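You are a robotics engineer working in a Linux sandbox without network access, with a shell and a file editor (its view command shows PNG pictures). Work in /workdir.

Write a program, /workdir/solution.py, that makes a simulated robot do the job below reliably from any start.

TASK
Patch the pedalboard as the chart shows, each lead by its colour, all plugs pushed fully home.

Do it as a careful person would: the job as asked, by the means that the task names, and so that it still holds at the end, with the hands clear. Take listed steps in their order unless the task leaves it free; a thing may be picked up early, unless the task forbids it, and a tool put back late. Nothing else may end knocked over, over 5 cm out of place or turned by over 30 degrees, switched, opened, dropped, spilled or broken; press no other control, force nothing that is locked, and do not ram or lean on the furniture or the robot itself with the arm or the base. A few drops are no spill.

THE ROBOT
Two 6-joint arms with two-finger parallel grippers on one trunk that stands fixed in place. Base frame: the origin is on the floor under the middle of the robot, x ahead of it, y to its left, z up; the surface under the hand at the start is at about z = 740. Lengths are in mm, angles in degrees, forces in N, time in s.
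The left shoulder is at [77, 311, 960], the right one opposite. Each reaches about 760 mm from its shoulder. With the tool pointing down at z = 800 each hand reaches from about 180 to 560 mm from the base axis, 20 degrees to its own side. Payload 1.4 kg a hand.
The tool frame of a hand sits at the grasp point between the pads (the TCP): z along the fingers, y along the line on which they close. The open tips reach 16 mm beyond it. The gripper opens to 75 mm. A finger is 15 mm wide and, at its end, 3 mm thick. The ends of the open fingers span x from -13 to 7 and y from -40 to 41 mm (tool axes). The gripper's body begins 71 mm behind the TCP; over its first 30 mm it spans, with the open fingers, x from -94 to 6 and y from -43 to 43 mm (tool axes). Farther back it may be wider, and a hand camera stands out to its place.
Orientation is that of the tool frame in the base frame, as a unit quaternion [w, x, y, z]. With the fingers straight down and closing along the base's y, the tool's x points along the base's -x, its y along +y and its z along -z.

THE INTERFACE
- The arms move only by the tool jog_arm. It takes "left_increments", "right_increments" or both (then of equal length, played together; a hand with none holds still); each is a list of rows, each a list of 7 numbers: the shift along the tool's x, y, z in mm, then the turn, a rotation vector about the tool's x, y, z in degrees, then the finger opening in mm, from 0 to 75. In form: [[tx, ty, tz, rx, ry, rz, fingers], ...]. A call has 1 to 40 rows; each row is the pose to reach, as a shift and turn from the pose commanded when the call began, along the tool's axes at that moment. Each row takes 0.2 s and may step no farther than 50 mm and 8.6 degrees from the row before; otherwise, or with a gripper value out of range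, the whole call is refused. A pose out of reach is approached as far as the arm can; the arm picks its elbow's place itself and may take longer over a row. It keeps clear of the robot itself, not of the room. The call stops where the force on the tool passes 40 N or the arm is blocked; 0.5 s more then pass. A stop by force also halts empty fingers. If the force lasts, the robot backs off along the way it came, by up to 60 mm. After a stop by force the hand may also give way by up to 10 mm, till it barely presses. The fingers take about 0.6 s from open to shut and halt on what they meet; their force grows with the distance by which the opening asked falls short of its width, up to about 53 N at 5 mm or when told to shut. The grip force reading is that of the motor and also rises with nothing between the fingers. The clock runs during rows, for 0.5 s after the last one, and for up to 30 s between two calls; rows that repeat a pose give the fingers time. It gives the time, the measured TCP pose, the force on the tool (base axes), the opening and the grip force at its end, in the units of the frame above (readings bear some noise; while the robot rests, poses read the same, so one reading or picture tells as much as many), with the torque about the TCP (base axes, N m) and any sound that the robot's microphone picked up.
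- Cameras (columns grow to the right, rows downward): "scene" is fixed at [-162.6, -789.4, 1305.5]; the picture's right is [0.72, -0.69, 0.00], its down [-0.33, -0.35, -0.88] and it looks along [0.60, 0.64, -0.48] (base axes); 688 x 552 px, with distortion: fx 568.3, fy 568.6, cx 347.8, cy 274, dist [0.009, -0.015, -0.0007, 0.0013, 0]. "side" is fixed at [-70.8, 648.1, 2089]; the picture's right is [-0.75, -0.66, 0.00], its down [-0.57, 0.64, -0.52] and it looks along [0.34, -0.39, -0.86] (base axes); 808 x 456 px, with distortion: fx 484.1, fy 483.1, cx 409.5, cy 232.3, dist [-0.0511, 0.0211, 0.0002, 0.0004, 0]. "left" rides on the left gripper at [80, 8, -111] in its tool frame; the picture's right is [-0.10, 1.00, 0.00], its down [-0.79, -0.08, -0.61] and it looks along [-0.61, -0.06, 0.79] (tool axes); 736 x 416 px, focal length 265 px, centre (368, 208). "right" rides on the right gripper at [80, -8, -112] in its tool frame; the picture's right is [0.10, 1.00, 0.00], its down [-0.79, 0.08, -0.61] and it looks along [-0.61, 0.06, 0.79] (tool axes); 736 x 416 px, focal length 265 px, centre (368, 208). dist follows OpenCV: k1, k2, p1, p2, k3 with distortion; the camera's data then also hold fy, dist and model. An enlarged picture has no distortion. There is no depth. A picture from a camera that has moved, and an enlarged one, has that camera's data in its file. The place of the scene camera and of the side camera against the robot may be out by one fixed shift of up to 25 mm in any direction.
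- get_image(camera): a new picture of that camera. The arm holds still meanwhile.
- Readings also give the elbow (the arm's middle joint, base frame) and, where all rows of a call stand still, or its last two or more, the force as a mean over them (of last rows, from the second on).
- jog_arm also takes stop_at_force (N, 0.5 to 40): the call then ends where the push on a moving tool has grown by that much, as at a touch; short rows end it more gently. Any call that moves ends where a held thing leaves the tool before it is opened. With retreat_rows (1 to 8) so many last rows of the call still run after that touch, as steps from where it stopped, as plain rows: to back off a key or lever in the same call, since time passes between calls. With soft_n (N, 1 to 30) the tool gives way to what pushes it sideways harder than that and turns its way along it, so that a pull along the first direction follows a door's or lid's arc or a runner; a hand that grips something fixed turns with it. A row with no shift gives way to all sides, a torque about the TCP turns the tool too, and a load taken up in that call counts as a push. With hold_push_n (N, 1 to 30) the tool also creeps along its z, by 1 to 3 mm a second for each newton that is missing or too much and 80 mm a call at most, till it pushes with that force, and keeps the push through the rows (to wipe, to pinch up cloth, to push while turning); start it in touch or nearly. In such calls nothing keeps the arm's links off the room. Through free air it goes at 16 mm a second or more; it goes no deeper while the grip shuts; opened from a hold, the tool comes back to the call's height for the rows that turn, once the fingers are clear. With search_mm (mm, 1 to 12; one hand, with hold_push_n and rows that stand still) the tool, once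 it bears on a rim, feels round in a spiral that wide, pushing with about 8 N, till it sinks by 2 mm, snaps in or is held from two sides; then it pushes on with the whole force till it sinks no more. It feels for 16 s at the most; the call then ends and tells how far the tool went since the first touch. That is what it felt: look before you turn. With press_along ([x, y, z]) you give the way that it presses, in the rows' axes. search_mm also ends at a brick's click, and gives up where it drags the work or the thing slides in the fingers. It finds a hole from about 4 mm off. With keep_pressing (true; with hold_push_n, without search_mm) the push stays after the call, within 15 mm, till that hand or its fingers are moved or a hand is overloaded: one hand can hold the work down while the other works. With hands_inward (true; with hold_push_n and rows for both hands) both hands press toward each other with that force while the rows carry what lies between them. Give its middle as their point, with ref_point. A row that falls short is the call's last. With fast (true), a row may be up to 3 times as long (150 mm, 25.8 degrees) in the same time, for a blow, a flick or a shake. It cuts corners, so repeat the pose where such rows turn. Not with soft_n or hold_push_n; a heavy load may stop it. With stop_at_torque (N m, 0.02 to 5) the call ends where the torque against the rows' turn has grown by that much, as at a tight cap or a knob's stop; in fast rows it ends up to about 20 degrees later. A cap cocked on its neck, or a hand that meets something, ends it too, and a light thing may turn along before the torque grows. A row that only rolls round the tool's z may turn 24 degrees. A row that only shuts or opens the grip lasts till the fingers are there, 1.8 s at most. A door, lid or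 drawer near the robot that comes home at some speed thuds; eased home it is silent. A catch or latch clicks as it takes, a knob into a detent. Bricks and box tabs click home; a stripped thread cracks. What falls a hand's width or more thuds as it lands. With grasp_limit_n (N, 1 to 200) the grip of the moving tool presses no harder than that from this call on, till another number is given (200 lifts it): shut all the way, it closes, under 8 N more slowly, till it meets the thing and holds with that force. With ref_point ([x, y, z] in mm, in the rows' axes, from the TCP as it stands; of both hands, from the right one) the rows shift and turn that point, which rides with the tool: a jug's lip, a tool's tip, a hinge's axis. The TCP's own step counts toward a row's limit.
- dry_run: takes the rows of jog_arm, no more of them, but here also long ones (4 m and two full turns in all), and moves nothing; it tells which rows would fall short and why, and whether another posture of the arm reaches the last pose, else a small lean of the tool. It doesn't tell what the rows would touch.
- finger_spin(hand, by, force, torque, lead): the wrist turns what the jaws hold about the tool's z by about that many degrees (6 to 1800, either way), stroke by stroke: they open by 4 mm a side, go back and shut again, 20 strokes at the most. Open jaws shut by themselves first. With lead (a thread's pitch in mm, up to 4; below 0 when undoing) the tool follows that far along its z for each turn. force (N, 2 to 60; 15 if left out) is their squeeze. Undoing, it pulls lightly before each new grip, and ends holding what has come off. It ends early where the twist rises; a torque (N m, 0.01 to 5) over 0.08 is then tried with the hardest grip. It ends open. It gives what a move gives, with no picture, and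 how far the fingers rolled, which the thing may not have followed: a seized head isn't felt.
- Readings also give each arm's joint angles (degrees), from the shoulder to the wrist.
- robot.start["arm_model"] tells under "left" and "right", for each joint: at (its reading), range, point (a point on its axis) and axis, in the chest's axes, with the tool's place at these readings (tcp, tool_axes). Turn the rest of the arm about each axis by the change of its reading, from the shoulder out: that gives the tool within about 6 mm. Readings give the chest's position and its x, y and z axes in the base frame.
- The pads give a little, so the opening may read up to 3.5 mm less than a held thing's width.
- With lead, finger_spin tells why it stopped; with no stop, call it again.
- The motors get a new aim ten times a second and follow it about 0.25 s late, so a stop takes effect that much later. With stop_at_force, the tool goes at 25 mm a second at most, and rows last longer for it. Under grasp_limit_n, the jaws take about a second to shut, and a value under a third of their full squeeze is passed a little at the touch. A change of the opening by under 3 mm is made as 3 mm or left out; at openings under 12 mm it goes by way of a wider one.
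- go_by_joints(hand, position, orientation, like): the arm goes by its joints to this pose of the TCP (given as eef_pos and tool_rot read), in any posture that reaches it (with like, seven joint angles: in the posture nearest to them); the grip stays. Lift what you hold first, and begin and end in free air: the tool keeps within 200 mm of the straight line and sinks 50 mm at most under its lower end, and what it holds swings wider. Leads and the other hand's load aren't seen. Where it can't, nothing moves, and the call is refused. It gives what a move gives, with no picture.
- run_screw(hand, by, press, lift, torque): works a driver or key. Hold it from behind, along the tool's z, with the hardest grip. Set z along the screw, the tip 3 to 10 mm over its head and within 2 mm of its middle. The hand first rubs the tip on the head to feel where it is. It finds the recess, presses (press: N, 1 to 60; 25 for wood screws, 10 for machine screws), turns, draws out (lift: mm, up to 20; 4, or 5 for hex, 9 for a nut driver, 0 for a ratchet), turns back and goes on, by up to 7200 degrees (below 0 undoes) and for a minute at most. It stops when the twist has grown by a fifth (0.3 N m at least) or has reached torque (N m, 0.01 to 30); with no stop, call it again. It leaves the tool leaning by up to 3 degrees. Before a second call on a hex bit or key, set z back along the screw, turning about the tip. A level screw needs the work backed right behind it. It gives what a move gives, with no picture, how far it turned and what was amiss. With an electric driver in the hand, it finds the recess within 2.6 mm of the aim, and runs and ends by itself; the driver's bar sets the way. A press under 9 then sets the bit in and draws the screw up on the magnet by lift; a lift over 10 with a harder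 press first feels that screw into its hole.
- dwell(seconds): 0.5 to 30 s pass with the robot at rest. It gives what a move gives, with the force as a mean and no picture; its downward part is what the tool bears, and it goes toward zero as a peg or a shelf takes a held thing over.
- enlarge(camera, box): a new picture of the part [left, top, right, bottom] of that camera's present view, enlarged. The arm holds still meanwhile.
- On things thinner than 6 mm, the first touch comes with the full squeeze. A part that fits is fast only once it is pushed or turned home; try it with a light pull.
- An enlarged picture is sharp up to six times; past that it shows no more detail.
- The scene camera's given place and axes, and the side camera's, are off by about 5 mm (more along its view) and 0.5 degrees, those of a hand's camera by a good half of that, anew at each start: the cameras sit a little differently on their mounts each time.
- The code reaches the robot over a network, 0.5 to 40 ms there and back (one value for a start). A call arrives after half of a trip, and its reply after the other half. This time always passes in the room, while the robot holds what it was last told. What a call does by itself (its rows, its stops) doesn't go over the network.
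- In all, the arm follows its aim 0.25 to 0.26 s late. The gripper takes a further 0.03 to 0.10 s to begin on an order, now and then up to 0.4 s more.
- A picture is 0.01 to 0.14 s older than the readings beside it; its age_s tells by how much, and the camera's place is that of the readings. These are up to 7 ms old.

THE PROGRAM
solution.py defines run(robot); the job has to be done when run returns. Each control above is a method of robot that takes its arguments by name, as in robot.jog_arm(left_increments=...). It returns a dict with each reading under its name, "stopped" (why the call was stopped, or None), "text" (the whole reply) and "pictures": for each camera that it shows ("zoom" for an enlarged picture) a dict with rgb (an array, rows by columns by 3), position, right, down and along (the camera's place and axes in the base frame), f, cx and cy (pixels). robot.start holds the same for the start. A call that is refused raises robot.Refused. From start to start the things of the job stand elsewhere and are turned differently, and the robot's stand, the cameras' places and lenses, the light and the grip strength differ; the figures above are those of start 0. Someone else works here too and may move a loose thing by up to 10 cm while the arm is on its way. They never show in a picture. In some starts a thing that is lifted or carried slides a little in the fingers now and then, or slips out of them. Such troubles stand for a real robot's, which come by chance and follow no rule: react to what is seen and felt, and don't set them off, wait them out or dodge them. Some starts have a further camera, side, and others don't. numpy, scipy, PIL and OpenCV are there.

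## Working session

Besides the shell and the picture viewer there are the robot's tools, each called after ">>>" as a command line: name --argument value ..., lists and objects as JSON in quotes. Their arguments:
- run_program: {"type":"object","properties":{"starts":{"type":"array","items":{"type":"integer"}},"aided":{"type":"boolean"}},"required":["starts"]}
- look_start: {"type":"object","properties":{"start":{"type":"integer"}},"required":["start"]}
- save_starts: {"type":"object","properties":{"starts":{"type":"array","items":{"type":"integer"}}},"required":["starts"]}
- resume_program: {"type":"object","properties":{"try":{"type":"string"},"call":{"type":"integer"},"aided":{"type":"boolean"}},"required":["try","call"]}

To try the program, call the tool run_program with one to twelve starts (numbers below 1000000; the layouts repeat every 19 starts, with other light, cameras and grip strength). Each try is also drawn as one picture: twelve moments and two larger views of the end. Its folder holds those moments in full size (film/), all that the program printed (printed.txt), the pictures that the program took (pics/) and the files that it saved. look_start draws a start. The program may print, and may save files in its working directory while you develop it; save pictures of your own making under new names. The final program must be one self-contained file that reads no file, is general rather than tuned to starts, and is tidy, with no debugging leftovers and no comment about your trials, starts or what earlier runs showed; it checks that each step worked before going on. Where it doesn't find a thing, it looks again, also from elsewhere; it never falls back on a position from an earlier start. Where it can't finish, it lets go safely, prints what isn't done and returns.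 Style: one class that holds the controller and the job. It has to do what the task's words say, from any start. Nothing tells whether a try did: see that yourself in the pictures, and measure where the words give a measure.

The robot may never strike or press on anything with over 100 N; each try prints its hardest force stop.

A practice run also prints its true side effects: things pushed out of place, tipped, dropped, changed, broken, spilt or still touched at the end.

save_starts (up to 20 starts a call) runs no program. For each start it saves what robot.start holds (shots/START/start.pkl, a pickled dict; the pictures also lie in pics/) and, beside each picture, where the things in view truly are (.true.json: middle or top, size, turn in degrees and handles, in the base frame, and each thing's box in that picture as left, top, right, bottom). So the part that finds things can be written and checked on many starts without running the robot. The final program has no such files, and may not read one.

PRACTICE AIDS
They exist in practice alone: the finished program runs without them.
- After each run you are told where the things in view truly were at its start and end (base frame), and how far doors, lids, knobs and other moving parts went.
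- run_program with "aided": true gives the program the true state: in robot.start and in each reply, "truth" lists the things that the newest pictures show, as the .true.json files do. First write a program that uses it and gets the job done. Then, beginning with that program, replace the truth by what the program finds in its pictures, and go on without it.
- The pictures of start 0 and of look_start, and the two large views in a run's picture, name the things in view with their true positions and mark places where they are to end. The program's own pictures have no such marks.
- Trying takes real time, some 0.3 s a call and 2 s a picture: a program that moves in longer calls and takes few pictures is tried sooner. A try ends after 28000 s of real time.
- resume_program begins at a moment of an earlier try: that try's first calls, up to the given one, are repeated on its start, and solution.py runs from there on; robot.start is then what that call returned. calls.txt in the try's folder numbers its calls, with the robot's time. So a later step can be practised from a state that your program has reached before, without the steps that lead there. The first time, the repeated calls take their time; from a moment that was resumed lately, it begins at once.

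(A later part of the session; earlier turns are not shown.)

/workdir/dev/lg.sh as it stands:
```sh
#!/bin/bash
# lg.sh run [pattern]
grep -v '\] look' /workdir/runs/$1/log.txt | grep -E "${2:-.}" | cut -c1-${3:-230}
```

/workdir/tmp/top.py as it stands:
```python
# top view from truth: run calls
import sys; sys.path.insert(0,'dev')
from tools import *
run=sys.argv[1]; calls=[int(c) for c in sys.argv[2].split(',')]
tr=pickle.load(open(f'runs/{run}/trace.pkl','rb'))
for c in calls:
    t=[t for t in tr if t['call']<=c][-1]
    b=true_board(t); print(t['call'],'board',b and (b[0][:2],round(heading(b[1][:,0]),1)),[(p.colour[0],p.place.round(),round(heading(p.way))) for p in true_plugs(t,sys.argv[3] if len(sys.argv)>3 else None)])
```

```bash
cd /workdir && cat src/a_geom.py src/c_read.py; cat tmp/ly.py; python3 tmp/ly.py '03[345]_*' | head -130
```

```text
"""Patches a pedalboard as its chart shows, with two soft arms that are guided by their hand cameras."""
from collections import Counter
from itertools import chain, islice, product
from types import SimpleNamespace as Record

import cv2
import numpy as np
from scipy.spatial.transform import Rotation

HANDS = ("left", "right")
SIDE = {"left": 1, "right": -1}
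JOINTS = [0, 1, 3, 4, 5, 6]  # the entries of a joint reading that move
UP = np.array([0.0, 0.0, 1.0])
TABLE = 740.0


# ---------------------------------------------------------------- geometry

def unit(v):
    return v / (np.linalg.norm(v, axis=-1, keepdims=True) + 1e-12)


def turn(vector):
    """Rotation matrix of a rotation vector in degrees."""
    return cv2.Rodrigues(np.radians(np.asarray(vector, float)))[0]


def turn_of(matrix):
    return np.degrees(Rotation.from_matrix(matrix).as_rotvec())


def wrap(angle):
    return (angle + 180.0) % 360.0 - 180.0


def heading(v):
    return np.degrees(np.arctan2(v[1], v[0]))


def toward(yaw):
    return np.array([np.cos(np.radians(yaw)), np.sin(np.radians(yaw)), 0.0])


def tool_axes(yaw, lean, bank=0.0):
    """A tool that points down, leans its fingers toward yaw, and has its camera behind them."""
    return turn([0, 0, yaw]) @ turn([bank, 0, 0]) @ turn([0, -lean, 0]) @ np.diag([-1.0, 1.0, -1.0])


def yaw_of(axes):
    return heading(axes[:, 1]) - 90


def slope_of(way):
    return np.degrees(np.arcsin(np.clip(way[2], -1, 1)))


def cheapest(options):
    """Options that begin with their cost, in the order of that and without it."""
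    return [option[1:] for option in sorted(options, key=lambda option: option[0])]


def forward(arm, q, jacobian=False):
    """Place and axes of the tool at joint angles q; on request also their change per degree."""
    axes, shift, lines, points = np.eye(3), np.zeros(3), [], []
    for axis, point, angle in zip(arm.axes, arm.points, q - arm.zero):
        lines.append(axes @ axis)
        points.append(axes @ point + shift)
        step = turn(axis * angle)
        shift = shift + axes @ (point - step @ point)
        axes = axes @ step
    place, axes = axes @ arm.tcp + shift, axes @ arm.tool
    if not jacobian:
        return place, axes
    lines = np.array(lines)
    return place, axes, np.vstack([np.radians(np.cross(lines, place - np.array(points))).T, lines.T])


def inverse(arm, place, axes, margin=0.0):
    """Joint angles, elbow up, that put the tool there and keep a margin to the limits; or None."""
    wrist = place - axes @ arm.wrist - arm.points[0]
    swing = heading(wrist) * arm.axes[0, 2]
    weight = np.array([1, 1, 1, 3, 3, 3.0])
    q = np.array([swing, 25, 90, 50, 90, 0.0])
    q[5] = np.clip(np.sign(arm.axes[5, 2]) * wrap(heading(axes[:, 1]) - 90 - heading(wrist)), -110, 110)
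    for _ in range(25):
        now, now_axes, jac = forward(arm, q, True)
        miss = np.r_[place - now, turn_of(axes @ now_axes.T)]
        if np.abs(miss).max() < 0.01:
            room = np.minimum(q - arm.limits[:, 0], arm.limits[:, 1] - q)
            return q if room.min() >= margin and q[2] >= 25 + margin else None
        jac = jac * weight[:, None]
        step = np.linalg.solve(jac.T @ jac + 0.01 * np.eye(6), jac.T @ (miss * weight))
        q = np.clip(q + step * min(1.0, 25 / np.abs(step).max()), arm.limits[:, 0], arm.limits[:, 1])
    return None


# ---------------------------------------------------------------- cameras

def project(view, points):
    local = (points - view.place) @ view.axes
    return view.f * local[..., :2] / np.maximum(local[..., 2:], 1.0) + view.centre


def rays(view, pixels):
    flat = (np.asarray(pixels, float) - view.centre) / view.f
    return np.concatenate([flat, np.ones(flat.shape[:-1] + (1,))], -1) @ view.axes.T


def on_level(view, pixels, z):
    """Where the rays through these pixels meet the level plane z."""
    ray = rays(view, pixels)
    return view.place + ray * (z - view.place[2]) / np.minimum(ray[..., 2:], -1e-3)


def placed(view, place, axes):
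    return Record(**{**vars(view), "place": place, "axes": axes})


def nudged(view, step, pivot):
    spin = turn(step[:3])
    return placed(view, pivot + spin @ (view.place - pivot) + step[3:6], spin @ view.axes)


def sample(image, pixels):
    grid = pixels.reshape(len(pixels), -1, 2).astype(np.float32)
    found = cv2.remap(image, grid, None, cv2.INTER_LINEAR, borderMode=cv2.BORDER_REPLICATE)
    return found.reshape(pixels.shape[:-1] + image.shape[2:])


def inside(view, pixels, border=3):
    height, width = view.rgb.shape[:2]
    return ((pixels > border) & (pixels < [width - 1 - border, height - 1 - border])).all(-1)



# ---------------------------------------------------------------- the chart

def patches(mask):
    """The outlines, areas and middles of the largest connected parts of a mask, the largest first."""
    mask = cv2.morphologyEx(mask.astype(np.uint8), cv2.MORPH_CLOSE, np.ones((3, 3), np.uint8))
    outlines = cv2.findContours(mask, cv2.RETR_CCOMP, cv2.CHAIN_APPROX_NONE)[0]
    parts = [Record(outline=outline, area=-cv2.contourArea(outline, True), middle=outline[:, 0].mean(0)) for outline in outlines]
    return sorted((part for part in parts if part.area > 3), key=lambda part: -part.area)[:12]


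def pedal_rows(view):
    """What may be the chart's row of pedals: its outline, and the pixels from its first pedal to its last."""
    hue, sat, val = hsv_of(view.rgb)
    icons, rows = (val < 0.38, (hue > 160) & (hue < 195) & (sat > 0.35), (hue > 12) & (hue < 36) & (sat > 0.42) & (val > 0.38)), []
    for first, third, last in product(*map(patches, icons)):
        span = last.middle - first.middle
        if (np.linalg.norm(first.middle + 0.7 * span - third.middle) < 0.1 * np.linalg.norm(span)
                and all(0.015 < icon.area / (span @ span) < 0.2 for icon in (first, third, last))):
            rows.append(Record(outline=cv2.convexHull(np.vstack([icon.outline for icon in (first, third, last)])),
                               middle=first.middle + 0.47 * span, span=span))
    return rows


def wiring(view):
    """The two jacks of each colour, told by the lines that run into the chart's row of pedals; or None."""
    maps = colour_maps(view)
    for row in pedal_rows(view):
        strip = cv2.fillConvexPoly(np.zeros(view.rgb.shape[:2], np.uint8), row.outline, 1)
        strip = cv2.dilate(strip, np.ones((5, 5), np.uint8))
        ends = sorted((end.middle @ row.span / (row.span @ row.span), colour)
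                      for colour in TINTS for end in patches(maps[colour] * strip > 0.5)[:2])
        steps = np.diff([along for along, _ in ends])
        if len(ends) == len(JACKS) and 0.07 < steps.min() and steps.max() < 0.29:
            return {colour: tuple(jack for jack, end in enumerate(ends) if end[1] == colour) for colour in TINTS}
    return None
import sys; sys.path.insert(0,'dev')
from tools import *
for r in sorted(glob.glob(f'runs/{sys.argv[1]}')):
    if not os.path.exists(r+'/trace.pkl'): continue
    tr=pickle.load(open(r+'/trace.pkl','rb')); loc=pick=lay=ex=None
    for t in tr:
        if t['tag']=='examine' and 'place' in t: ex=t
        if t['tag']=='picked': pick=t; pex=ex
        if t['tag']=='lay': lay=t; before=loc
        if t['tag']=='located':
            if lay is not None and len(t['plugs'])==2 and t['colour']==before['colour'] and len(before['plugs'])==2:
                w=toward(lay['way']); ps=sorted(t['plugs'],key=lambda p:p[0]@w)
                ch=heading(ps[1][0]-ps[0][0]); sgn=-np.sign(w[1])
                a,b=sgn*wrap(ps[1][1]-ch),-sgn*wrap(ps[0][1]-ch-180)
                hand='l' if lay['arms']['left']['w']<20 and abs(lay['arms']['left']['pose'][0][2]-780)<40 else 'r'
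                o=max(before['plugs'],key=lambda p:np.linalg.norm(p[0]-pex['place']))
                print(r[5:8],r.split('start')[1].rjust(2),t['colour'][0],hand,'held yaw %4d'%pex['yaw'],'other %4d'%wrap(o[1]-pex['yaw']),'d %3d'%np.linalg.norm(o[0]-pex['place']),'s',pick['sense'],'lean',pick['lean'],'from',pex['place'][:2].round(),'touch',lay['touch'][:2].round(),'way %4d'%lay['way'],'-> chord %3d'%np.linalg.norm(ps[1][0]-ps[0][0]),'held %4d far %4d'%(a,b),'BAD' if a+b<0 else '')
            lay=None; loc=t
033  0 b l held yaw -151 other   -1 d  41 s -1 lean 20 from [329. 460.] touch [390. 367.] way -105 -> chord 253 held   27 far   33 
033  0 y r held yaw  163 other    0 d  40 s -1 lean 20 from [ 310. -495.] touch [ 390. -504.] way  105 -> chord 232 held   36 far   37 
033  0 g r held yaw  -91 other -105 d  35 s -1 lean 20 from [ 402. -593.] touch [ 390. -564.] way  105 -> chord 237 held   34 far   35 
033  0 r l held yaw  164 other   29 d  33 s -1 lean 20 from [329. 589.] touch [390. 515.] way -105 -> chord 164 held   43 far   39 
033 12 b l held yaw -160 other    0 d  39 s -1 lean 20 from [471. 418.] touch [415. 278.] way -105 -> chord 228 held   12 far   22 
033 12 r l held yaw -164 other    0 d  40 s -1 lean 20 from [540. 511.] touch [415. 337.] way -105 -> chord 207 held  -47 far  -50 BAD
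033 12 r l held yaw  124 other   82 d 208 s -1 lean 20 from [378. 228.] touch [415. 337.] way -105 -> chord 227 held   36 far   42 
033 12 y r held yaw   24 other  150 d  46 s -1 lean 20 from [ 534. -544.] touch [ 340. -562.] way  105 -> chord 246 held   32 far   34 
033 12 g r held yaw -177 other    0 d  44 s -1 lean 30 from [ 522. -632.] touch [ 340. -592.] way  105 -> chord 217 held   -5 far   30 
033 14 b l held yaw -170 other    0 d  40 s -1 lean 20 from [426. 506.] touch [390. 413.] way -105 -> chord 229 held   36 far   37 
033 14 y r held yaw -156 other    0 d  39 s -1 lean 20 from [ 571. -335.] touch [ 365. -427.] way  105 -> chord 229 held   39 far   38 
033 14 r l held yaw -174 other    0 d  43 s -1 lean 20 from [435. 614.] touch [365. 562.] way -105 -> chord 237 held   36 far   36 
033 15 b l held yaw  151 other    0 d  42 s -1 lean 20 from [401. 372.] touch [390. 213.] way -105 -> chord 136 held  -45 far  -35 BAD
033 15 y r held yaw -165 other    0 d  38 s -1 lean 30 from [ 582. -519.] touch [ 390. -266.] way -105 -> chord 155 held  -27 far  -33 BAD
033 15 g r held yaw  152 other    0 d  40 s -1 lean 20 from [ 383. -609.] touch [ 340. -536.] way  105 -> chord 234 held   37 far   33 
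033 15 r l held yaw  179 other    0 d  40 s -1 lean 20 from [525. 466.] touch [440. 394.] way -105 -> chord 220 held   38 far   43 
033 16 b l held yaw -156 other    0 d  41 s -1 lean 20 from [415. 485.] touch [340. 523.] way -105 -> chord 230 held   34 far   38 
033 16 y r held yaw  150 other    0 d  41 s -1 lean 20 from [ 312. -518.] touch [ 390. -530.] way  105 -> chord 231 held   39 far   35 
033 16 g r held yaw -157 other    2 d  41 s -1 lean 20 from [ 459. -569.] touch [ 390. -591.] way  105 -> chord 223 held   41 far   39 
033 16 r l held yaw -163 other    0 d  44 s -1 lean 20 from [413. 576.] touch [440. 519.] way -119 -> chord 243 held   32 far   36 
033  2 b l held yaw -153 other    0 d  39 s -1 lean 20 from [485. 487.] touch [390. 359.] way -105 -> chord 236 held   30 far   35 
033  2 y r held yaw  155 other    1 d  40 s -1 lean 20 from [ 380. -470.] touch [ 365. -480.] way  105 -> chord 215 held   41 far   41 
033  2 g r held yaw -176 other   -2 d  40 s -1 lean 20 from [ 447. -583.] touch [ 365. -509.] way  105 -> chord 218 held   42 far   41 
033  2 r l held yaw -146 other    0 d  40 s -1 lean 20 from [272. 548.] touch [440. 540.] way -105 -> chord 233 held   35 far   36 
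033  3 b l held yaw -152 other    0 d  42 s -1 lean 20 from [300. 484.] touch [415. 346.] way -105 -> chord 260 held  -26 far  -25 BAD
033  3 b l held yaw   89 other  131 d 263 s -1 lean 20 from [432. 256.] touch [415. 346.] way -105 -> chord 203 held   26 far   25 
033  3 y r held yaw -160 other    1 d  41 s -1 lean 20 from [ 525. -384.] touch [ 440. -462.] way  105 -> chord 203 held   51 far   38 
033  3 g r held yaw  169 other    0 d  42 s -1 lean 20 from [ 297. -511.] touch [ 340. -524.] way  105 -> chord 220 held   38 far   42 
033  3 r l held yaw  166 other   -3 d  38 s -1 lean 30 from [431. 584.] touch [390. 467.] way -105 -> chord 225 held   39 far   37 
033  7 b l held yaw -170 other    0 d  43 s -1 lean 20 from [466. 590.] touch [415. 515.] way -105 -> chord 180 held   -9 far  -31 BAD
033  7 y r held yaw  171 other -178 d  40 s -1 lean 20 from [ 581. -325.] touch [ 440. -325.] way  105 -> chord 195 held   -5 far  -25 BAD
033  7 g r held yaw -171 other    0 d  45 s -1 lean 20 from [ 461. -414.] touch [ 415. -383.] way  105 -> chord 168 held  -24 far  -25 BAD
033  7 r l held yaw  171 other    0 d  41 s -1 lean 30 from [554. 614.] touch [265. 217.] way   90 -> chord 109 held  -44 far  -42 BAD
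034  1 b l held yaw -160 other    1 d  40 s -1 lean 20 from [466. 364.] touch [390. 308.] way -105 -> chord 149 held  -35 far  -29 BAD
034  1 y r held yaw -161 other    0 d  44 s -1 lean 20 from [ 511. -562.] touch [ 365. -440.] way  105 -> chord 229 held   39 far   34 
034  1 g r held yaw -153 other    0 d  43 s -1 lean 20 from [ 395. -577.] touch [ 365. -528.] way  105 -> chord 227 held   37 far   39 
034 11 b l held yaw -167 other    0 d  39 s -1 lean 20 from [497. 449.] touch [365. 416.] way -105 -> chord 232 held   37 far   34 
034 11 y r held yaw -170 other    0 d  45 s -1 lean 20 from [ 497. -474.] touch [ 440. -575.] way  119 -> chord 242 held   34 far   33 
034 11 g r held yaw  148 other    0 d  42 s -1 lean 20 from [ 266. -548.] touch [ 340. -547.] way  105 -> chord 237 held   37 far   35 
034 11 r l held yaw -149 other    0 d  38 s -1 lean 10 from [277. 534.] touch [390. 564.] way -105 -> chord 232 held   35 far   36 
034 13 b l held yaw  170 other    0 d  40 s -1 lean 30 from [497. 425.] touch [315.  66.] way   90 -> chord 211 held  -48 far  -41 BAD
034 13 b l held yaw  148 other   89 d 213 s -1 lean 20 from [299. 415.] touch [415. 456.] way -105 -> chord 207 held   45 far   45 
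034 13 y r held yaw -165 other    0 d  42 s -1 lean 20 from [ 454. -474.] touch [ 440. -442.] way  105 -> chord 215 held   41 far   43 
034 13 g r held yaw -174 other    0 d  42 s -1 lean 20 from [ 407. -578.] touch [ 365. -470.] way  105 -> chord 224 held   40 far   39 
034 13 r l held yaw -154 other    0 d  42 s -1 lean 10 from [297. 473.] touch [290. 190.] way   90 -> chord 138 held  -33 far  -35 BAD
034 16 b l held yaw -155 other    0 d  39 s -1 lean 20 from [409. 480.] touch [265. 430.] way  -90 -> chord 199 held  -37 far  -46 BAD
034 16 y r held yaw  150 other    0 d  42 s -1 lean 20 from [ 312. -519.] touch [ 390. -530.] way  105 -> chord 229 held   39 far   37 
034 16 g r held yaw -157 other    2 d  41 s -1 lean 20 from [ 459. -569.] touch [ 390. -590.] way  105 -> chord 231 held   36 far   36 
034 16 r l held yaw -163 other    0 d  42 s -1 lean 20 from [411. 575.] touch [440. 522.] way -119 -> chord 237 held   36 far   34 
034 17 b l held yaw -166 other    0 d  41 s -1 lean 20 from [468. 460.] touch [290.  22.] way   90 -> chord 206 held   43 far   47 
034 17 y r held yaw -175 other    0 d  40 s -1 lean 20 from [ 339. -480.] touch [ 390. -484.] way  105 -> chord 218 held   42 far   42 
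034 17 g r held yaw  178 other   -1 d  46 s -1 lean 20 from [ 408. -577.] touch [ 390. -545.] way  105 -> chord 233 held   37 far   36 
034 17 r l held yaw  158 other    0 d  41 s -1 lean 20 from [310. 506.] touch [365. 535.] way -105 -> chord 196 held   16 far   74 
034  2 b l held yaw -153 other    0 d  39 s -1 lean 20 from [485. 488.] touch [390. 358.] way -105 -> chord 210 held  -16 far  -28 BAD
034  2 y r held yaw  154 other    2 d  42 s -1 lean 20 from [ 382. -472.] touch [ 365. -479.] way  105 -> chord 220 held   43 far   41 
034  2 g r held yaw -176 other   -3 d  40 s -1 lean 20 from [ 447. -582.] touch [ 365. -541.] way  105 -> chord 220 held  -16 far   31 
034  2 r l held yaw -146 other    0 d  39 s -1 lean 20 from [273. 548.] touch [440. 540.] way -105 -> chord 226 held   36 far   39 
034  4 b l held yaw  171 other    0 d  40 s -1 lean 20 from [558. 454.] touch [390. 368.] way -105 -> chord 163 held  -33 far  -29 BAD
034  4 y r held yaw -159 other    0 d  45 s -1 lean 20 from [ 456. -483.] touch [ 415. -475.] way  105 -> chord 233 held   38 far   37 
034  4 g r held yaw  161 other    0 d  43 s -1 lean 20 from [ 516. -594.] touch [ 415. -538.] way  105 -> chord 228 held   38 far   39 
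034  4 r l held yaw -178 other    0 d  41 s -1 lean 20 from [434. 544.] touch [390. 392.] way -105 -> chord 172 held  -26 far  -26 BAD
034  5 b l held yaw -152 other    0 d  38 s -1 lean 20 from [539. 488.] touch [390. 394.] way -105 -> chord 227 held   -2 far  -19 BAD
034  5 g r held yaw  173 other    0 d  40 s -1 lean 20 from [ 335. -506.] touch [ 365. -476.] way  105 -> chord 224 held   40 far   39 
034  6 b l held yaw -152 other    0 d  41 s -1 lean 20 from [318. 462.] touch [390. 433.] way -105 -> chord 236 held   33 far   39 
034  6 g r held yaw -177 other   -4 d  40 s -1 lean 20 from [ 464. -588.] touch [ 390. -409.] way  105 -> chord 230 held   37 far   37 
034  6 y r held yaw  154 other    0 d  40 s -1 lean 20 from [ 432. -503.] touch [ 365. -501.] way  105 -> chord 226 held   37 far   40 
034  8 b l held yaw  163 other   -2 d  42 s -1 lean 20 from [350. 510.] touch [365. 385.] way -105 -> chord 235 held   37 far   28 
034  8 y r held yaw  169 other    1 d  36 s -1 lean 30 from [ 494. -335.] touch [ 390. -429.] way  105 -> chord 212 held   42 far   44 
034  8 g r held yaw -163 other    0 d  42 s -1 lean 20 from [ 384. -484.] touch [ 390. -548.] way  105 -> chord 237 held   35 far   34 
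034  8 r l held yaw  162 other    0 d  45 s -1 lean 20 from [473. 563.] touch [440. 262.] way  105 -> chord 159 held  -30 far  -32 BAD
034  9 b l held yaw -165 other   -1 d  39 s -1 lean 20 from [502. 398.] touch [390. 340.] way -105 -> chord 224 held   31 far   29 
034  9 g r held yaw -163 other    0 d  44 s -1 lean 20 from [ 461. -614.] touch [ 390. -620.] way  105 -> chord 228 held   38 far   36 
034  9 r l held yaw -160 other   -1 d  40 s -1 lean 20 from [308. 399.] touch [390. 460.] way -105 -> chord 223 held   37 far   42 
035 10 b l held yaw  155 other    0 d  46 s -1 lean 20 from [535. 349.] touch [315. 263.] way  -90 -> chord 220 held  -38 far  -42 BAD
035 10 y r held yaw  153 other    0 d  39 s -1 lean 20 from [ 288. -592.] touch [ 415. -579.] way  105 -> chord 211 held   49 far   39 
035 10 g r held yaw -159 other    0 d  42 s -1 lean 20 from [ 390. -645.] touch [ 440. -610.] way  119 -> chord 236 held   38 far   34 
035 10 r l held yaw  162 other    0 d  42 s -1 lean 10 from [322. 336.] touch [390. 408.] way -105 -> chord 218 held   39 far   41 
035 13 b l held yaw  170 other    0 d  39 s -1 lean 20 from [505. 465.] touch [415. 456.] way -105 -> chord 209 held   39 far   43 
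035 13 y r held yaw -165 other    0 d  43 s -1 lean 20 from [ 455. -475.] touch [ 440. -440.] way  105 -> chord 183 held  -13 far  -22 BAD
035 13 g r held yaw -174 other    0 d  43 s -1 lean 20 from [ 408. -579.] touch [ 365. -469.] way  105 -> chord 118 held  -39 far  -39 BAD
035 13 r l held yaw -153 other    0 d  42 s -1 lean 0 from [278. 512.] touch [390. 582.] way -105 -> chord 220 held   42 far   40 
035 18 b l held yaw -138 other    0 d  41 s -1 lean 20 from [491. 449.] touch [365. 419.] way -105 -> chord 236 held   38 far   35 
035 18 y r held yaw -171 other    0 d  42 s -1 lean 20 from [ 323. -471.] touch [ 390. -540.] way  105 -> chord 227 held   40 far   38 
035 18 g r held yaw  165 other    0 d  44 s -1 lean 20 from [ 428. -570.] touch [ 390. -599.] way  105 -> chord 234 held   35 far   35 
035 18 r l held yaw -162 other    0 d  41 s -1 lean 20 from [320. 584.] touch [365. 480.] way -105 -> chord 232 held   33 far   37 
035  2 b l held yaw -153 other    0 d  39 s -1 lean 20 from [485. 489.] touch [390. 358.] way -105 -> chord 186 held  -20 far  -24 BAD
035  2 y r held yaw   -3 other  160 d  45 s -1 lean 20 from [ 381. -474.] touch [ 365. -480.] way  105 -> chord 226 held   40 far   36 
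035  2 g r held yaw -176 other   -2 d  41 s -1 lean 20 from [ 447. -583.] touch [ 365. -510.] way  105 -> chord 215 held   42 far   40 
035  2 r l held yaw -145 other    0 d  39 s -1 lean 20 from [273. 548.] touch [440. 539.] way -105 -> chord 225 held   35 far   39 
035 22 b l held yaw -151 other   -1 d  41 s -1 lean 20 from [299. 482.] touch [390. 344.] way -105 -> chord 226 held   42 far   40 
035 22 y r held yaw -161 other    1 d  42 s -1 lean 20 from [ 524. -384.] touch [ 340. -555.] way   90 -> chord 227 held   39 far   42 
035 22 g r held yaw  -10 other  179 d  41 s -1 lean 20 from [ 295. -509.] touch [ 440. -585.] way  105 -> chord 235 held   38 far   35 
035 22 r l held yaw  170 other   -6 d  31 s -1 lean 20 from [423. 570.] touch [415. 496.] way -105 -> chord 206 held   45 far   46 
035 28 b l held yaw -166 other    0 d  40 s -1 lean 20 from [504. 398.] touch [390. 340.] way -105 -> chord 255 held  -36 far  -23 BAD
035 28 y r held yaw -144 other    0 d  45 s -1 lean 20 from [ 364. -520.] touch [ 390. -439.] way  105 -> chord 231 held   39 far   38 
035 28 g r held yaw -163 other    0 d  44 s -1 lean 20 from [ 465. -614.] touch [ 390. -618.] way  105 -> chord 231 held   41 far   35 
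035 28 r l held yaw -161 other    0 d  40 s -1 lean 20 from [311. 400.] touch [390. 341.] way -105 -> chord 245 held  -18 far  -26 BAD
035 30 b l held yaw -167 other    0 d  39 s -1 lean 20 from [497. 446.] touch [365. 414.] way -105 -> chord 234 held   38 far   37 
035 30 y r held yaw -170 other    0 d  46 s -1 lean 20 from [ 496. -476.] touch [ 340. -516.] way  105 -> chord 239 held   35 far   36 
035 30 g r held yaw  148 other    0 d  42 s -1 lean 20 from [ 266. -549.] touch [ 440. -577.] way   75 -> chord 127 held  -37 far  -37 BAD
035 30 g r held yaw -148 other -105 d 127 s -1 lean 20 from [ 469. -379.] touch [ 440. -577.] way   75 -> chord 178 held   37 far   28 
035 30 r l held yaw -149 other    0 d  40 s -1 lean 10 from [276. 536.] touch [390. 563.] way -105 -> chord 231 held   36 far   37 
035 35 b l held yaw -156 other    0 d  41 s -1 lean 20 from [413. 484.] touch [415. 546.] way  -75 -> chord 168 held  -27 far  -25 BAD
035 35 y r held yaw  149 other    0 d  44 s -1 lean 20 from [ 310. -521.] touch [ 390. -535.] way  105 -> chord 239 held   34 far   33 
035 35 g r held yaw -157 other    0 d  45 s -1 lean 20 from [ 459. -569.] touch [ 390. -593.] way  105 -> chord 223 held   39 far   37 
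035 35 r l held yaw -163 other    0 d  40 s -1 lean 20 from [414. 576.] touch [340. 517.] way -105 -> chord 219 held   39 far   44 
035  5 b l held yaw -152 other    0 d  40 s -1 lean 20 from [538. 488.] touch [390. 394.] way -105 -> chord 206 held   47 far   37 
035  5 y r held yaw  169 other    0 d  39 s -1 lean 20 from [ 499. -415.] touch [ 365. -447.] way  105 -> chord 231 held   39 far   35 
035  5 g r held yaw  172 other    0 d  41 s -1 lean 20 from [ 333. -507.] touch [ 340. -538.] way  105 -> chord 231 held   38 far   36 
035  8 b l held yaw  161 other    0 d  42 s -1 lean 20 from [347. 510.] touch [365. 384.] way -105 -> chord 233 held   34 far   41 
035  8 y r held yaw   13 other  157 d  41 s -1 lean 20 from [ 494. -340.] touch [ 290. -487.] way   90 -> chord 176 held  -23 far  -27 BAD
035  8 g r held yaw -163 other    0 d  41 s -1 lean 20 from [ 384. -484.] touch [ 390. -548.] way  105 -> chord 237 held   37 far   35 
035  8 r l held yaw  163 other    0 d  40 s -1 lean 20 from [489. 601.] touch [365. 532.] way -105 -> chord 217 held   41 far   40 
```

```bash
cd /workdir && cat tmp/sp.py; python3 tmp/sp.py '03[345]_*' | head -130
```

```text
import sys; sys.path.insert(0,'dev')
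from tools import *
import re
for r in sorted(glob.glob(f'runs/{sys.argv[1]}')):
    if not os.path.exists(r+'/trace.pkl'): continue
    tr=pickle.load(open(r+'/trace.pkl','rb'))
    done=set(); last={}; plan={}; lay={}
    for t in tr:
        if t['tag']=='plan': plan[t['colour']]=t
        if t['tag']=='located':
            c=t['colour']; o=t['state'][-4:]; R=turn([0,0,o[3]])
            f=lambda p:(np.round((p[0]-o[:3])@R)[:2].astype(int).tolist(),int(wrap(p[1]-o[3])))
            if len(t['plugs'])==2: last[c]=[f(p) for p in t['plugs']]
            if len(t['plugs'])==1 and c not in done and c in plan:
                done.add(c); p=t['plugs'][0]
                print(r[5:8],r.split('start')[1].rjust(2),c[0],'bx',int(o[0]),'before',last.get(c),plan[c]['hand'][0],'j',plan[c]['jack'],'after',f(p),'world x',int(p[0][0]))
033  0 b bx 458 before [([-156, 83], -89), ([-39, 308], 29)] l j 5 after ([-172, 83], 59) world x 283
033  0 y bx 459 before [([-86, -368], -31), ([-168, -151], 74)] r j 3 after ([-164, -126], -60) world x 300
033  0 g bx 461 before [([-101, -434], -36), ([-175, -208], 73)] r j 4 after ([-171, -183], -64) world x 299
033  0 r bx 463 before [([-24, 315], -8), ([-165, 231], -105)] l j 2 after ([-152, 185], 75) world x 302
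033 12 b bx 491 before [([-151, 87], -121), ([6, 253], 23)] l j 1 after ([-63, 254], 24) world x 381
033 12 r bx 492 before [([-138, 157], -102), ([34, 307], -1)] l j 2 after ([-59, 279], 40) world x 381
033 12 y bx 495 before [([-273, -81], 83), ([-164, -302], -29)] r j 3 after ([-194, -135], -75) world x 331
033 12 g bx 497 before [([11, -271], 30), ([-206, -271], -174)] r j 7 after ([-230, -239], -147) world x 318
033 14 b bx 514 before [([-222, 51], -84), ([-103, 247], 21)] l j 5 after ([-176, 89], 63) world x 335
033 14 y bx 517 before [([-256, -148], 85), ([-126, -336], -16)] r j 6 after ([-218, -13], 72) world x 301
033 14 g bx 518 before [([-141, -516], -142), ([-116, -548], -142)] r j 4 after ([-191, -187], -73) world x 337
033 14 r bx 520 before [([-247, 197], -82), ([-130, 405], 24)] l j 2 after ([-180, 228], 66) world x 328
033 15 b bx 519 before [([-221, 52], -163), ([-156, 172], 97)] r j 5 after ([-189, 16], 99) world x 330
033 15 y bx 522 before [([-252, -420], -142), ([-185, -280], 98)] r j 3 after ([-165, -51], -82) world x 361
033 15 g bx 523 before [([-285, -49], 91), ([-139, -232], -17)] r j 7 after ([-282, -46], 106) world x 246
033 15 r bx 525 before [([-163, 231], -97), ([-3, 383], 0)] l j 2 after ([-141, 212], 49) world x 370
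033 16 b bx 420 before [([-145, 246], -87), ([-24, 443], 19)] l j 5 after ([-169, 87], 60) world x 242
033 16 y bx 423 before [([-154, -174], 70), ([-79, -393], -34)] r j 3 after ([-174, -132], -65) world x 268
033 16 g bx 425 before [([-161, -227], 69), ([-80, -435], -29)] r j 4 after ([-166, -184], -62) world x 284
033 16 r bx 426 before [([79, 394], -6), ([-132, 271], -117)] l j 2 after ([-139, 208], 46) world x 260
033  2 b bx 457 before [([-173, 36], -80), ([-86, 255], 33)] l j 5 after ([-143, 90], 36) world x 338
033  2 y bx 460 before [([-155, -173], 98), ([10, -312], 1)] r j 3 after ([-173, -132], -64) world x 262
033  2 g bx 460 before [([-149, -201], 93), ([8, -353], -2)] r j 4 after ([-145, -174], -51) world x 280
033  2 r bx 463 before [([-175, 215], -67), ([-122, 442], 40)] l j 2 after ([-175, 224], 64) world x 343
033  3 b bx 484 before [([-191, -146], -21), ([-134, 114], 56)] l j 1 after ([-200, -36], -28) world x 288
033  3 y bx 487 before [([-34, -253], -15), ([-153, -88], 74)] r j 3 after ([-100, -261], -82) world x 409
033  3 g bx 505 before [([-280, -121], 70), ([-207, -329], -28)] r j 4 after ([-211, -193], -81) world x 325
033  3 r bx 507 before [([-180, 227], -96), ([-18, 384], 6)] l j 2 after ([-147, 214], 52) world x 329
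033  7 b bx 519 before [([-214, 56], -120), ([-148, 225], 100)] l j 5 after ([-179, 26], 108) world x 350
033  7 y bx 523 before [([-17, -313], -75), ([-142, -164], 135)] r j 6 after ([-120, -259], -38) world x 350
033  7 g bx 524 before [([-162, -233], 153), ([-57, -365], -76)] r j 7 after ([-185, -345], -73) world x 270
033  7 r bx 526 before [([-307, 255], -108), ([-351, 355], 158)] l j 2 after ([-189, 151], 103) world x 374
034  1 b bx 525 before [([-162, 186], 94), ([-226, 51], -150)] r j 5 after ([-188, 18], 97) world x 337
034  1 y bx 528 before [([-264, -55], 87), ([-126, -238], -18)] r j 3 after ([-171, -135], -62) world x 365
034  1 g bx 532 before [([-271, -145], 94), ([-117, -312], -8)] r j 4 after ([-172, -183], -63) world x 370
034  1 r bx 535 before [([-58, 512], 140), ([-38, 524], 110)] l j 2 after ([-167, 163], 91) world x 359
034 11 b bx 423 before [([-176, 80], -85), ([-48, 275], 22)] l j 5 after ([-173, 87], 63) world x 266
034 11 y bx 424 before [([60, -458], -7), ([-125, -300], 104)] r j 3 after ([-164, -121], -59) world x 244
034 11 g bx 427 before [([-147, -245], 80), ([-36, -454], -26)] r j 4 after ([-161, -176], -57) world x 243
034 11 r bx 430 before [([-115, 451], 40), ([-171, 225], -67)] l j 2 after ([-171, 225], 62) world x 293
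034 13 b bx 491 before [([-150, 103], -89), ([-3, 250], 0)] l j 5 after ([-169, 88], 62) world x 308
034 13 y bx 497 before [([-82, -340], -18), ([-184, -150], 76)] r j 3 after ([-172, -122], -61) world x 355
034 13 g bx 499 before [([-165, -360], -20), ([-279, -166], 79)] r j 4 after ([-196, -186], -73) world x 348
034 13 r bx 502 before [([-117, 488], 122), ([-120, 349], -126)] l j 2 after ([-134, 137], 77) world x 342
034 16 b bx 421 before [([-57, 317], 109), ([-148, 139], -154)] l j 1 after ([-167, 259], 63) world x 221
034 16 y bx 423 before [([-154, -172], 71), ([-74, -387], -31)] r j 3 after ([-175, -132], -60) world x 267
034 16 g bx 426 before [([-165, -224], 71), ([-93, -444], -35)] r j 4 after ([-173, -182], -63) world x 280
034 16 r bx 428 before [([-132, 275], -100), ([40, 439], 8)] l j 2 after ([-148, 211], 51) world x 253
034 17 b bx 461 before [([-139, 152], -44), ([-134, 357], 44)] l j 5 after ([-184, 84], 65) world x 269
034 17 y bx 465 before [([-201, -164], 73), ([-106, -361], -21)] r j 3 after ([-176, -129], -64) world x 307
034 17 g bx 466 before [([-208, -225], 73), ([-123, -442], -32)] r j 4 after ([-183, -191], -69) world x 309
034 17 r bx 468 before [([-168, 209], -90), ([-112, 398], -1)] l j 2 after ([-203, 164], 51) world x 246
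034  2 b bx 459 before [([-177, 41], -132), ([-83, 229], 92)] l j 1 after ([-125, 243], 37) world x 395
034  2 y bx 462 before [([-161, -174], 95), ([4, -320], 0)] r j 3 after ([-165, -129], -61) world x 272
034  2 g bx 464 before [([-147, -285], 165), ([42, -399], 0)] r j 7 after ([-171, -229], -140) world x 246
034  2 r bx 466 before [([-172, 216], -65), ([-125, 437], 38)] l j 2 after ([-179, 224], 65) world x 344
034  4 b bx 542 before [([-268, 62], -148), ([-200, 210], 94)] r j 5 after ([-189, 15], 101) world x 364
034  4 y bx 547 before [([-193, -157], 113), ([12, -267], 9)] r j 3 after ([-176, -141], -64) world x 339
034  4 g bx 548 before [([-177, -216], 112), ([22, -327], 10)] r j 4 after ([-151, -162], -49) world x 359
034  4 r bx 552 before [([-216, 248], 98), ([-269, 84], -134)] l j 0 after ([-200, 94], -118) world x 386
034  5 b bx 433 before [([-83, 295], 92), ([-150, 78], -109)] l j 1 after ([-137, 266], 46) world x 336
034  5 g bx 436 before [([-153, -157], 93), ([4, -318], -6)] r j 4 after ([-174, -149], -59) world x 243
034  5 r bx 440 before [([-216, 475], 157), ([-200, 514], 158)] l j 2 after ([-216, 234], 82) world x 259
034  6 b bx 480 before [([-119, 251], 33), ([-190, 25], -73)] l j 5 after ([-172, 85], 62) world x 331
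034  6 g bx 484 before [([-155, -169], 106), ([32, -303], 1)] r j 4 after ([-166, -149], -55) world x 290
034  6 y bx 487 before [([-21, -435], -11), ([-162, -258], 90)] r j 6 after ([-145, -103], -37) world x 324
034  6 r bx 490 before [([-254, 413], 149), ([-192, 484], 124)] l j 2 after ([-230, 231], 88) world x 315
034  8 b bx 434 before [([-89, 257], -15), ([-131, 236], 55)] l j 1 after ([-58, 271], 3) world x 372
034  8 y bx 441 before [([2, -246], 0), ([-149, -97], 93)] r j 3 after ([-95, -258], -78) world x 349
034  8 g bx 444 before [([-71, -439], -35), ([-149, -215], 74)] r j 4 after ([-165, -181], -59) world x 283
034  8 r bx 446 before [([-83, 588], 142), ([-23, 441], -100)] l j 2 after ([-238, 154], 139) world x 204
034  9 b bx 473 before [([-164, 92], -102), ([-8, 252], 16)] l j 5 after ([-120, 197], 70) world x 321
034  9 y bx 476 before [([-194, -439], -155), ([-211, -402], -154)] r j 6 after ([-142, -201], -83) world x 371
034  9 g bx 480 before [([-224, -208], 68), ([-159, -427], -36)] r j 4 after ([-194, -184], -72) world x 322
034  9 r bx 484 before [([2, 386], 6), ([-146, 218], -93)] l j 2 after ([-142, 205], 48) world x 307
035 10 b bx 457 before [([-85, 275], 118), ([-141, 62], -142)] l j 1 after ([-230, 213], 103) world x 221
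035 10 y bx 461 before [([-143, -130], 67), ([-48, -319], -23)] r j 3 after ([-144, -132], -46) world x 321
035 10 g bx 463 before [([-57, -372], -16), ([-207, -189], 90)] r j 4 after ([-158, -186], -57) world x 311
035 10 r bx 464 before [([-157, 224], -92), ([-9, 385], 6)] l j 2 after ([-137, 212], 48) world x 321
035 13 b bx 491 before [([-147, 102], -95), ([3, 248], 1)] l j 5 after ([-147, 38], 32) world x 340
035 13 y bx 494 before [([-174, -180], 125), ([-106, -349], -90)] r j 6 after ([-185, -306], -74) world x 379
035 13 g bx 495 before [([-291, -282], -141), ([-267, -166], 117)] r j 7 after ([-313, -278], -122) world x 250
035 13 r bx 497 before [([-6, 392], 8), ([-152, 226], -88)] l j 2 after ([-142, 203], 48) world x 315
035 18 b bx 448 before [([-154, 149], -96), ([14, 316], 9)] l j 5 after ([-155, 76], 56) world x 284
035 18 y bx 453 before [([-180, -170], 69), ([-102, -384], -31)] r j 3 after ([-174, -128], -64) world x 298
035 18 g bx 454 before [([-181, -222], 70), ([-116, -447], -38)] r j 4 after ([-176, -180], -64) world x 304
035 18 r bx 456 before [([-156, 204], -94), ([-13, 387], 14)] l j 2 after ([-136, 207], 49) world x 294
035  2 b bx 458 before [([-113, 211], 97), ([-167, 32], -127)] l j 1 after ([-135, 273], 47) world x 389
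035  2 y bx 460 before [([-150, -172], 100), ([25, -315], -2)] r j 3 after ([-157, -129], -57) world x 278
035  2 g bx 461 before [([-146, -200], 92), ([5, -354], -4)] r j 4 after ([-141, -197], -53) world x 279
035  2 r bx 463 before [([-163, 221], -64), ([-127, 444], 40)] l j 2 after ([-171, 226], 62) world x 347
035 22 b bx 483 before [([-22, 251], 7), ([-173, 83], -89)] l j 5 after ([-144, 79], 20) world x 333
035 22 y bx 485 before [([-170, -197], 56), ([-147, -424], -41)] r j 3 after ([-178, -133], -66) world x 318
035 22 g bx 486 before [([-78, -427], -35), ([-155, -204], 70)] r j 4 after ([-162, -176], -57) world x 339
035 22 r bx 488 before [([-12, 394], 3), ([-145, 235], -84)] l j 2 after ([-135, 216], 49) world x 336
035 28 y bx 472 before [([-181, -46], 75), ([-83, -256], -26)] r j 3 after ([-112, -257], -79) world x 404
035 28 g bx 474 before [([-216, -216], 65), ([-148, -437], -37)] r j 4 after ([-184, -190], -70) world x 323
035 28 r bx 476 before [([-25, 289], 82), ([-162, 85], -142)] l j 0 after ([-209, 416], 113) world x 200
035 30 b bx 422 before [([-160, 79], -80), ([-44, 283], 23)] l j 5 after ([-148, 103], 44) world x 292
035 30 y bx 426 before [([-146, -212], 91), ([-2, -404], -16)] r j 3 after ([-142, -127], -47) world x 265
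035 30 g bx 427 before [([139, -225], 83), ([230, -378], -30)] r j 4 after ([-166, -145], -61) world x 240
035 30 r bx 429 before [([-166, 225], -68), ([-106, 449], 37)] l j 2 after ([-167, 227], 60) world x 300
035 35 b bx 423 before [([142, 421], 102), ([104, 256], -130)] l j 1 after ([-102, 250], 24) world x 290
035 35 y bx 425 before [([-83, -400], -40), ([-150, -170], 71)] r j 3 after ([-175, -117], -62) world x 267
035 35 g bx 425 before [([-158, -231], 71), ([-79, -440], -31)] r j 4 after ([-166, -178], -60) world x 285
035 35 r bx 427 before [([-20, 426], 11), ([-144, 245], -84)] l j 2 after ([-143, 218], 52) world x 257
035  5 b bx 434 before [([-129, 197], -27), ([-151, 231], 64)] l j 5 after ([-119, -27], 108) world x 313
035  5 y bx 435 before [([-143, -120], 94), ([19, -285], -10)] r j 3 after ([-83, -260], -77) world x 316
035  5 g bx 437 before [([-159, -215], 86), ([-28, -406], -18)] r j 4 after ([-152, -178], -55) world x 262
035  5 r bx 438 before [([-217, 475], 157), ([-200, 514], 157)] l j 2 after ([-217, 235], 81) world x 256
035  8 b bx 433 before [([-144, 75], -74), ([-68, 295], 29)] l j 5 after ([-132, 148], 56) world x 299
035  8 y bx 435 before [([-95, -348], -101), ([-142, -179], 129)] r j 6 after ([-232, -310], -92) world x 208
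035  8 g bx 438 before [([-57, -438], -34), ([-139, -215], 72)] r j 4 after ([-157, -178], -58) world x 282
035  8 r bx 439 before [([-164, 222], -79), ([-52, 408], 18)] l j 2 after ([-147, 221], 54) world x 289
```

```bash
cd /workdir && dev/lg.sh 035_start28 'located|tug|plan|lay |no way|stage|held back|stop' 200 | head -90
```

```text
[58] located colour=blue plugs=[(array([510., 358., 748.]), -167), (array([501., 399., 747.]), -166)] over=set()
[89] lay touch=[390.   340.01 747.07] way=-105.0
[169] located colour=blue plugs=[(array([400., 248., 752.]), 90), (array([299.,  13., 748.]), -150)] over=set()
[170] plan hand=left colour=blue lean=14 jack=1
[379] located colour=blue plugs=[] over=set()
[759] located colour=yellow plugs=[(array([ 337., -483.,  750.]), -145), (array([ 359., -516.,  754.]), -146)] over=set()
[790] lay touch=[ 390.   -438.8   747.07] way=105.0
[873] located colour=yellow plugs=[(array([ 301., -124.,  749.]), 85), (array([ 432., -315.,  749.]), -17)] over=set()
[874] plan hand=right colour=yellow lean=24 jack=3
[1004] located colour=yellow plugs=[(array([ 404., -320.,  747.]), -70)] over=set()
[1005] plan hand=right colour=yellow lean=24 jack=6
[1135] located colour=green plugs=[(array([ 466., -613.,  751.]), -163), (array([ 453., -572.,  753.]), -164)] over=set()
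[1162] lay touch=[ 390.   -617.7   747.07] way=105.0
[1247] located colour=green plugs=[(array([ 296., -296.,  749.]), 75), (array([ 399., -503.,  749.]), -28)] over=set()
[1248] plan hand=right colour=green lean=24 jack=4
[1377] located colour=green plugs=[(array([ 323., -265.,  747.]), -61)] over=set()
[1378] plan hand=right colour=green lean=24 jack=7
[1481] stop text=stopped in row 11 (right hand): the arm was blocked; the commanded pose is now the measured one
[1485] stop text=stopped in row 11 (right hand): the arm was blocked; the commanded pose is now the measured one
[1489] stop text=stopped in row 11 (right hand): the arm was blocked; the commanded pose is now the measured one
[1493] stop text=stopped in row 11 (right hand): the arm was blocked; the commanded pose is now the measured one
[1518] located colour=red plugs=[(array([309., 401., 751.]), -161), (array([324., 362., 747.]), -161)] over=set()
[1547] lay touch=[390.   341.26 747.07] way=-105.0
[1623] located colour=red plugs=[(array([403., 232., 753.]), 92), (array([302.,   8., 752.]), -133)] over=set()
[1624] plan hand=left colour=red lean=18 jack=0
[1780] located colour=red plugs=[(array([200., 327., 749.]), 123)] over=set()
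[1805] no way start=[231.11 292.43 902.  ] stop=[200.   326.88 900.  ]
[1810] no way start=[231.11 292.43 902.  ] stop=[200.   326.88 900.  ]
[1926] located colour=blue plugs=[] over=set()
[2131] tug hand=left place=[214.   -33.25 744.  ] yaw=-55.56 loose=109.87
[2143] tugging w=0.0
[2220] located colour=blue plugs=[] over=set()
```

```bash
cd /workdir && sed -n '/^\[192[0-9]\]/,/^\[215[0-9]\]/p' runs/035_start28/log.txt | grep -v rehearsal | cut -c1-220 | head -40; sed -n '/^\[192[0-9]\]/,/^\[215[0-9]\]/p' runs/035_start28/log.txt | grep rehearsal | cut -c1-250 | awk 'NR%25==1'; cat tmp/show.py; ls runs/035_start28/pics | tail -22
```

```text
[1922] look hand=left
[1926] look hand=left
[1926] located colour=blue plugs=[] over=set()
[1933] look hand=right
[2131] tug hand=left place=[214.   -33.25 744.  ] yaw=-55.56 loose=109.87
[2136] look hand=left
[2140] look hand=left
[2143] tugging w=0.0
[2147] SNAP locate {'colour': 'blue'}
[2154] look hand=right
[1934] rehearsal text=right hand would fall short: row 21.. (row 21: the arm would meet the robot's body; short by 13.0 mm and 4.0 degrees; no clear posture reaches the last pose from here) count=25
[1959] rehearsal text=right hand would fall short: row 23.. (row 23: the arm would meet the robot's body; short by 9.0 mm and 3.0 degrees; no clear posture reaches the last pose from here) count=27
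[1984] rehearsal text=right hand would fall short: row 21.. (row 21: the arm would meet the robot's body; short by 16.0 mm and 5.0 degrees; no clear posture reaches the last pose from here) count=25
[2009] rehearsal text=right hand would fall short: row 27.. (row 27: the arm would meet the robot's body; short by 14.0 mm and 0.0 degrees; no clear posture reaches the last pose from here) count=30
[2034] rehearsal text=right hand would fall short: row 20.. (row 20: the arm would meet the robot's body; short by 8.0 mm and 2.0 degrees; no clear posture reaches the last pose from here) count=25
[2059] rehearsal text=right hand would fall short: row 20.. (row 20: the arm would meet the robot's body; short by 11.0 mm and 3.0 degrees; no clear posture reaches the last pose from here) count=25
[2087] rehearsal text=left hand would fall short: row 20.. (row 20: the arm would meet the robot's body; short by 25.0 mm and 0.0 degrees; no clear posture reaches the last pose from here; it does with the tool turned by [ count=23
[2112] rehearsal text=left hand would fall short: row 21.. (row 21: the arm would meet the robot's body; short by 35.0 mm and 0.0 degrees; no clear posture reaches the last pose from here; it does with the tool turned by [ count=24
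import sys; sys.path.insert(0,'dev')
from tools import *
run=sys.argv[1]; calls=[int(c) for c in sys.argv[2].split(',')]; cols=int(sys.argv[3]) if len(sys.argv)>3 else 2
W=int(sys.argv[4]) if len(sys.argv)>4 else 640
tr,pic=load_run(run); ims=[]
for c in calls:
    cc=max(k for k in pic if k<=c); im=cv2.imread(pic[cc])
    for t in tr:
        if t['call']==cc and t['tag'] in('examine','hold','inspect') and 'plug' in t:
            v=t['view']; dots(im,v,plug_outline(v.place,t['plug'],unit(v.place-t['plug'].place)@t['plug'].way<-.35,t['tag']!='hold')[0],1,(255,255,255),1)
    im=cv2.resize(im,(W,W*416//736),interpolation=cv2.INTER_AREA); cv2.putText(im,str(cc),(4,18),0,.6,(0,0,255),2); ims.append(im)
while len(ims)%cols: ims.append(ims[0]*0)
cv2.imwrite('tmp/v.jpg',np.vstack([np.hstack(ims[i:i+cols]) for i in range(0,len(ims),cols)]))
912_right.json
912_right.png
913_zoom.json
913_zoom.png
920_zoom.json
920_zoom.png
924_zoom.json
924_zoom.png
928_zoom.json
928_zoom.png
960_right.json
960_right.png
961_zoom.json
961_zoom.png
972_right.json
972_right.png
973_zoom.json
973_zoom.png
977_right.json
977_right.png
978_zoom.json
978_zoom.png
```

```bash
cd /workdir && python3 tmp/show.py 035_start28 1933,2136,2140,2154 2 640; python3 tmp/top.py 035_start28 1933 blue
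```

```text
1933 board (array([466., -52.]), np.float64(9.0)) [('b', array([131., 132., 747.]), -51), ('b', array([399.,  69., 787.]), -172)]
```

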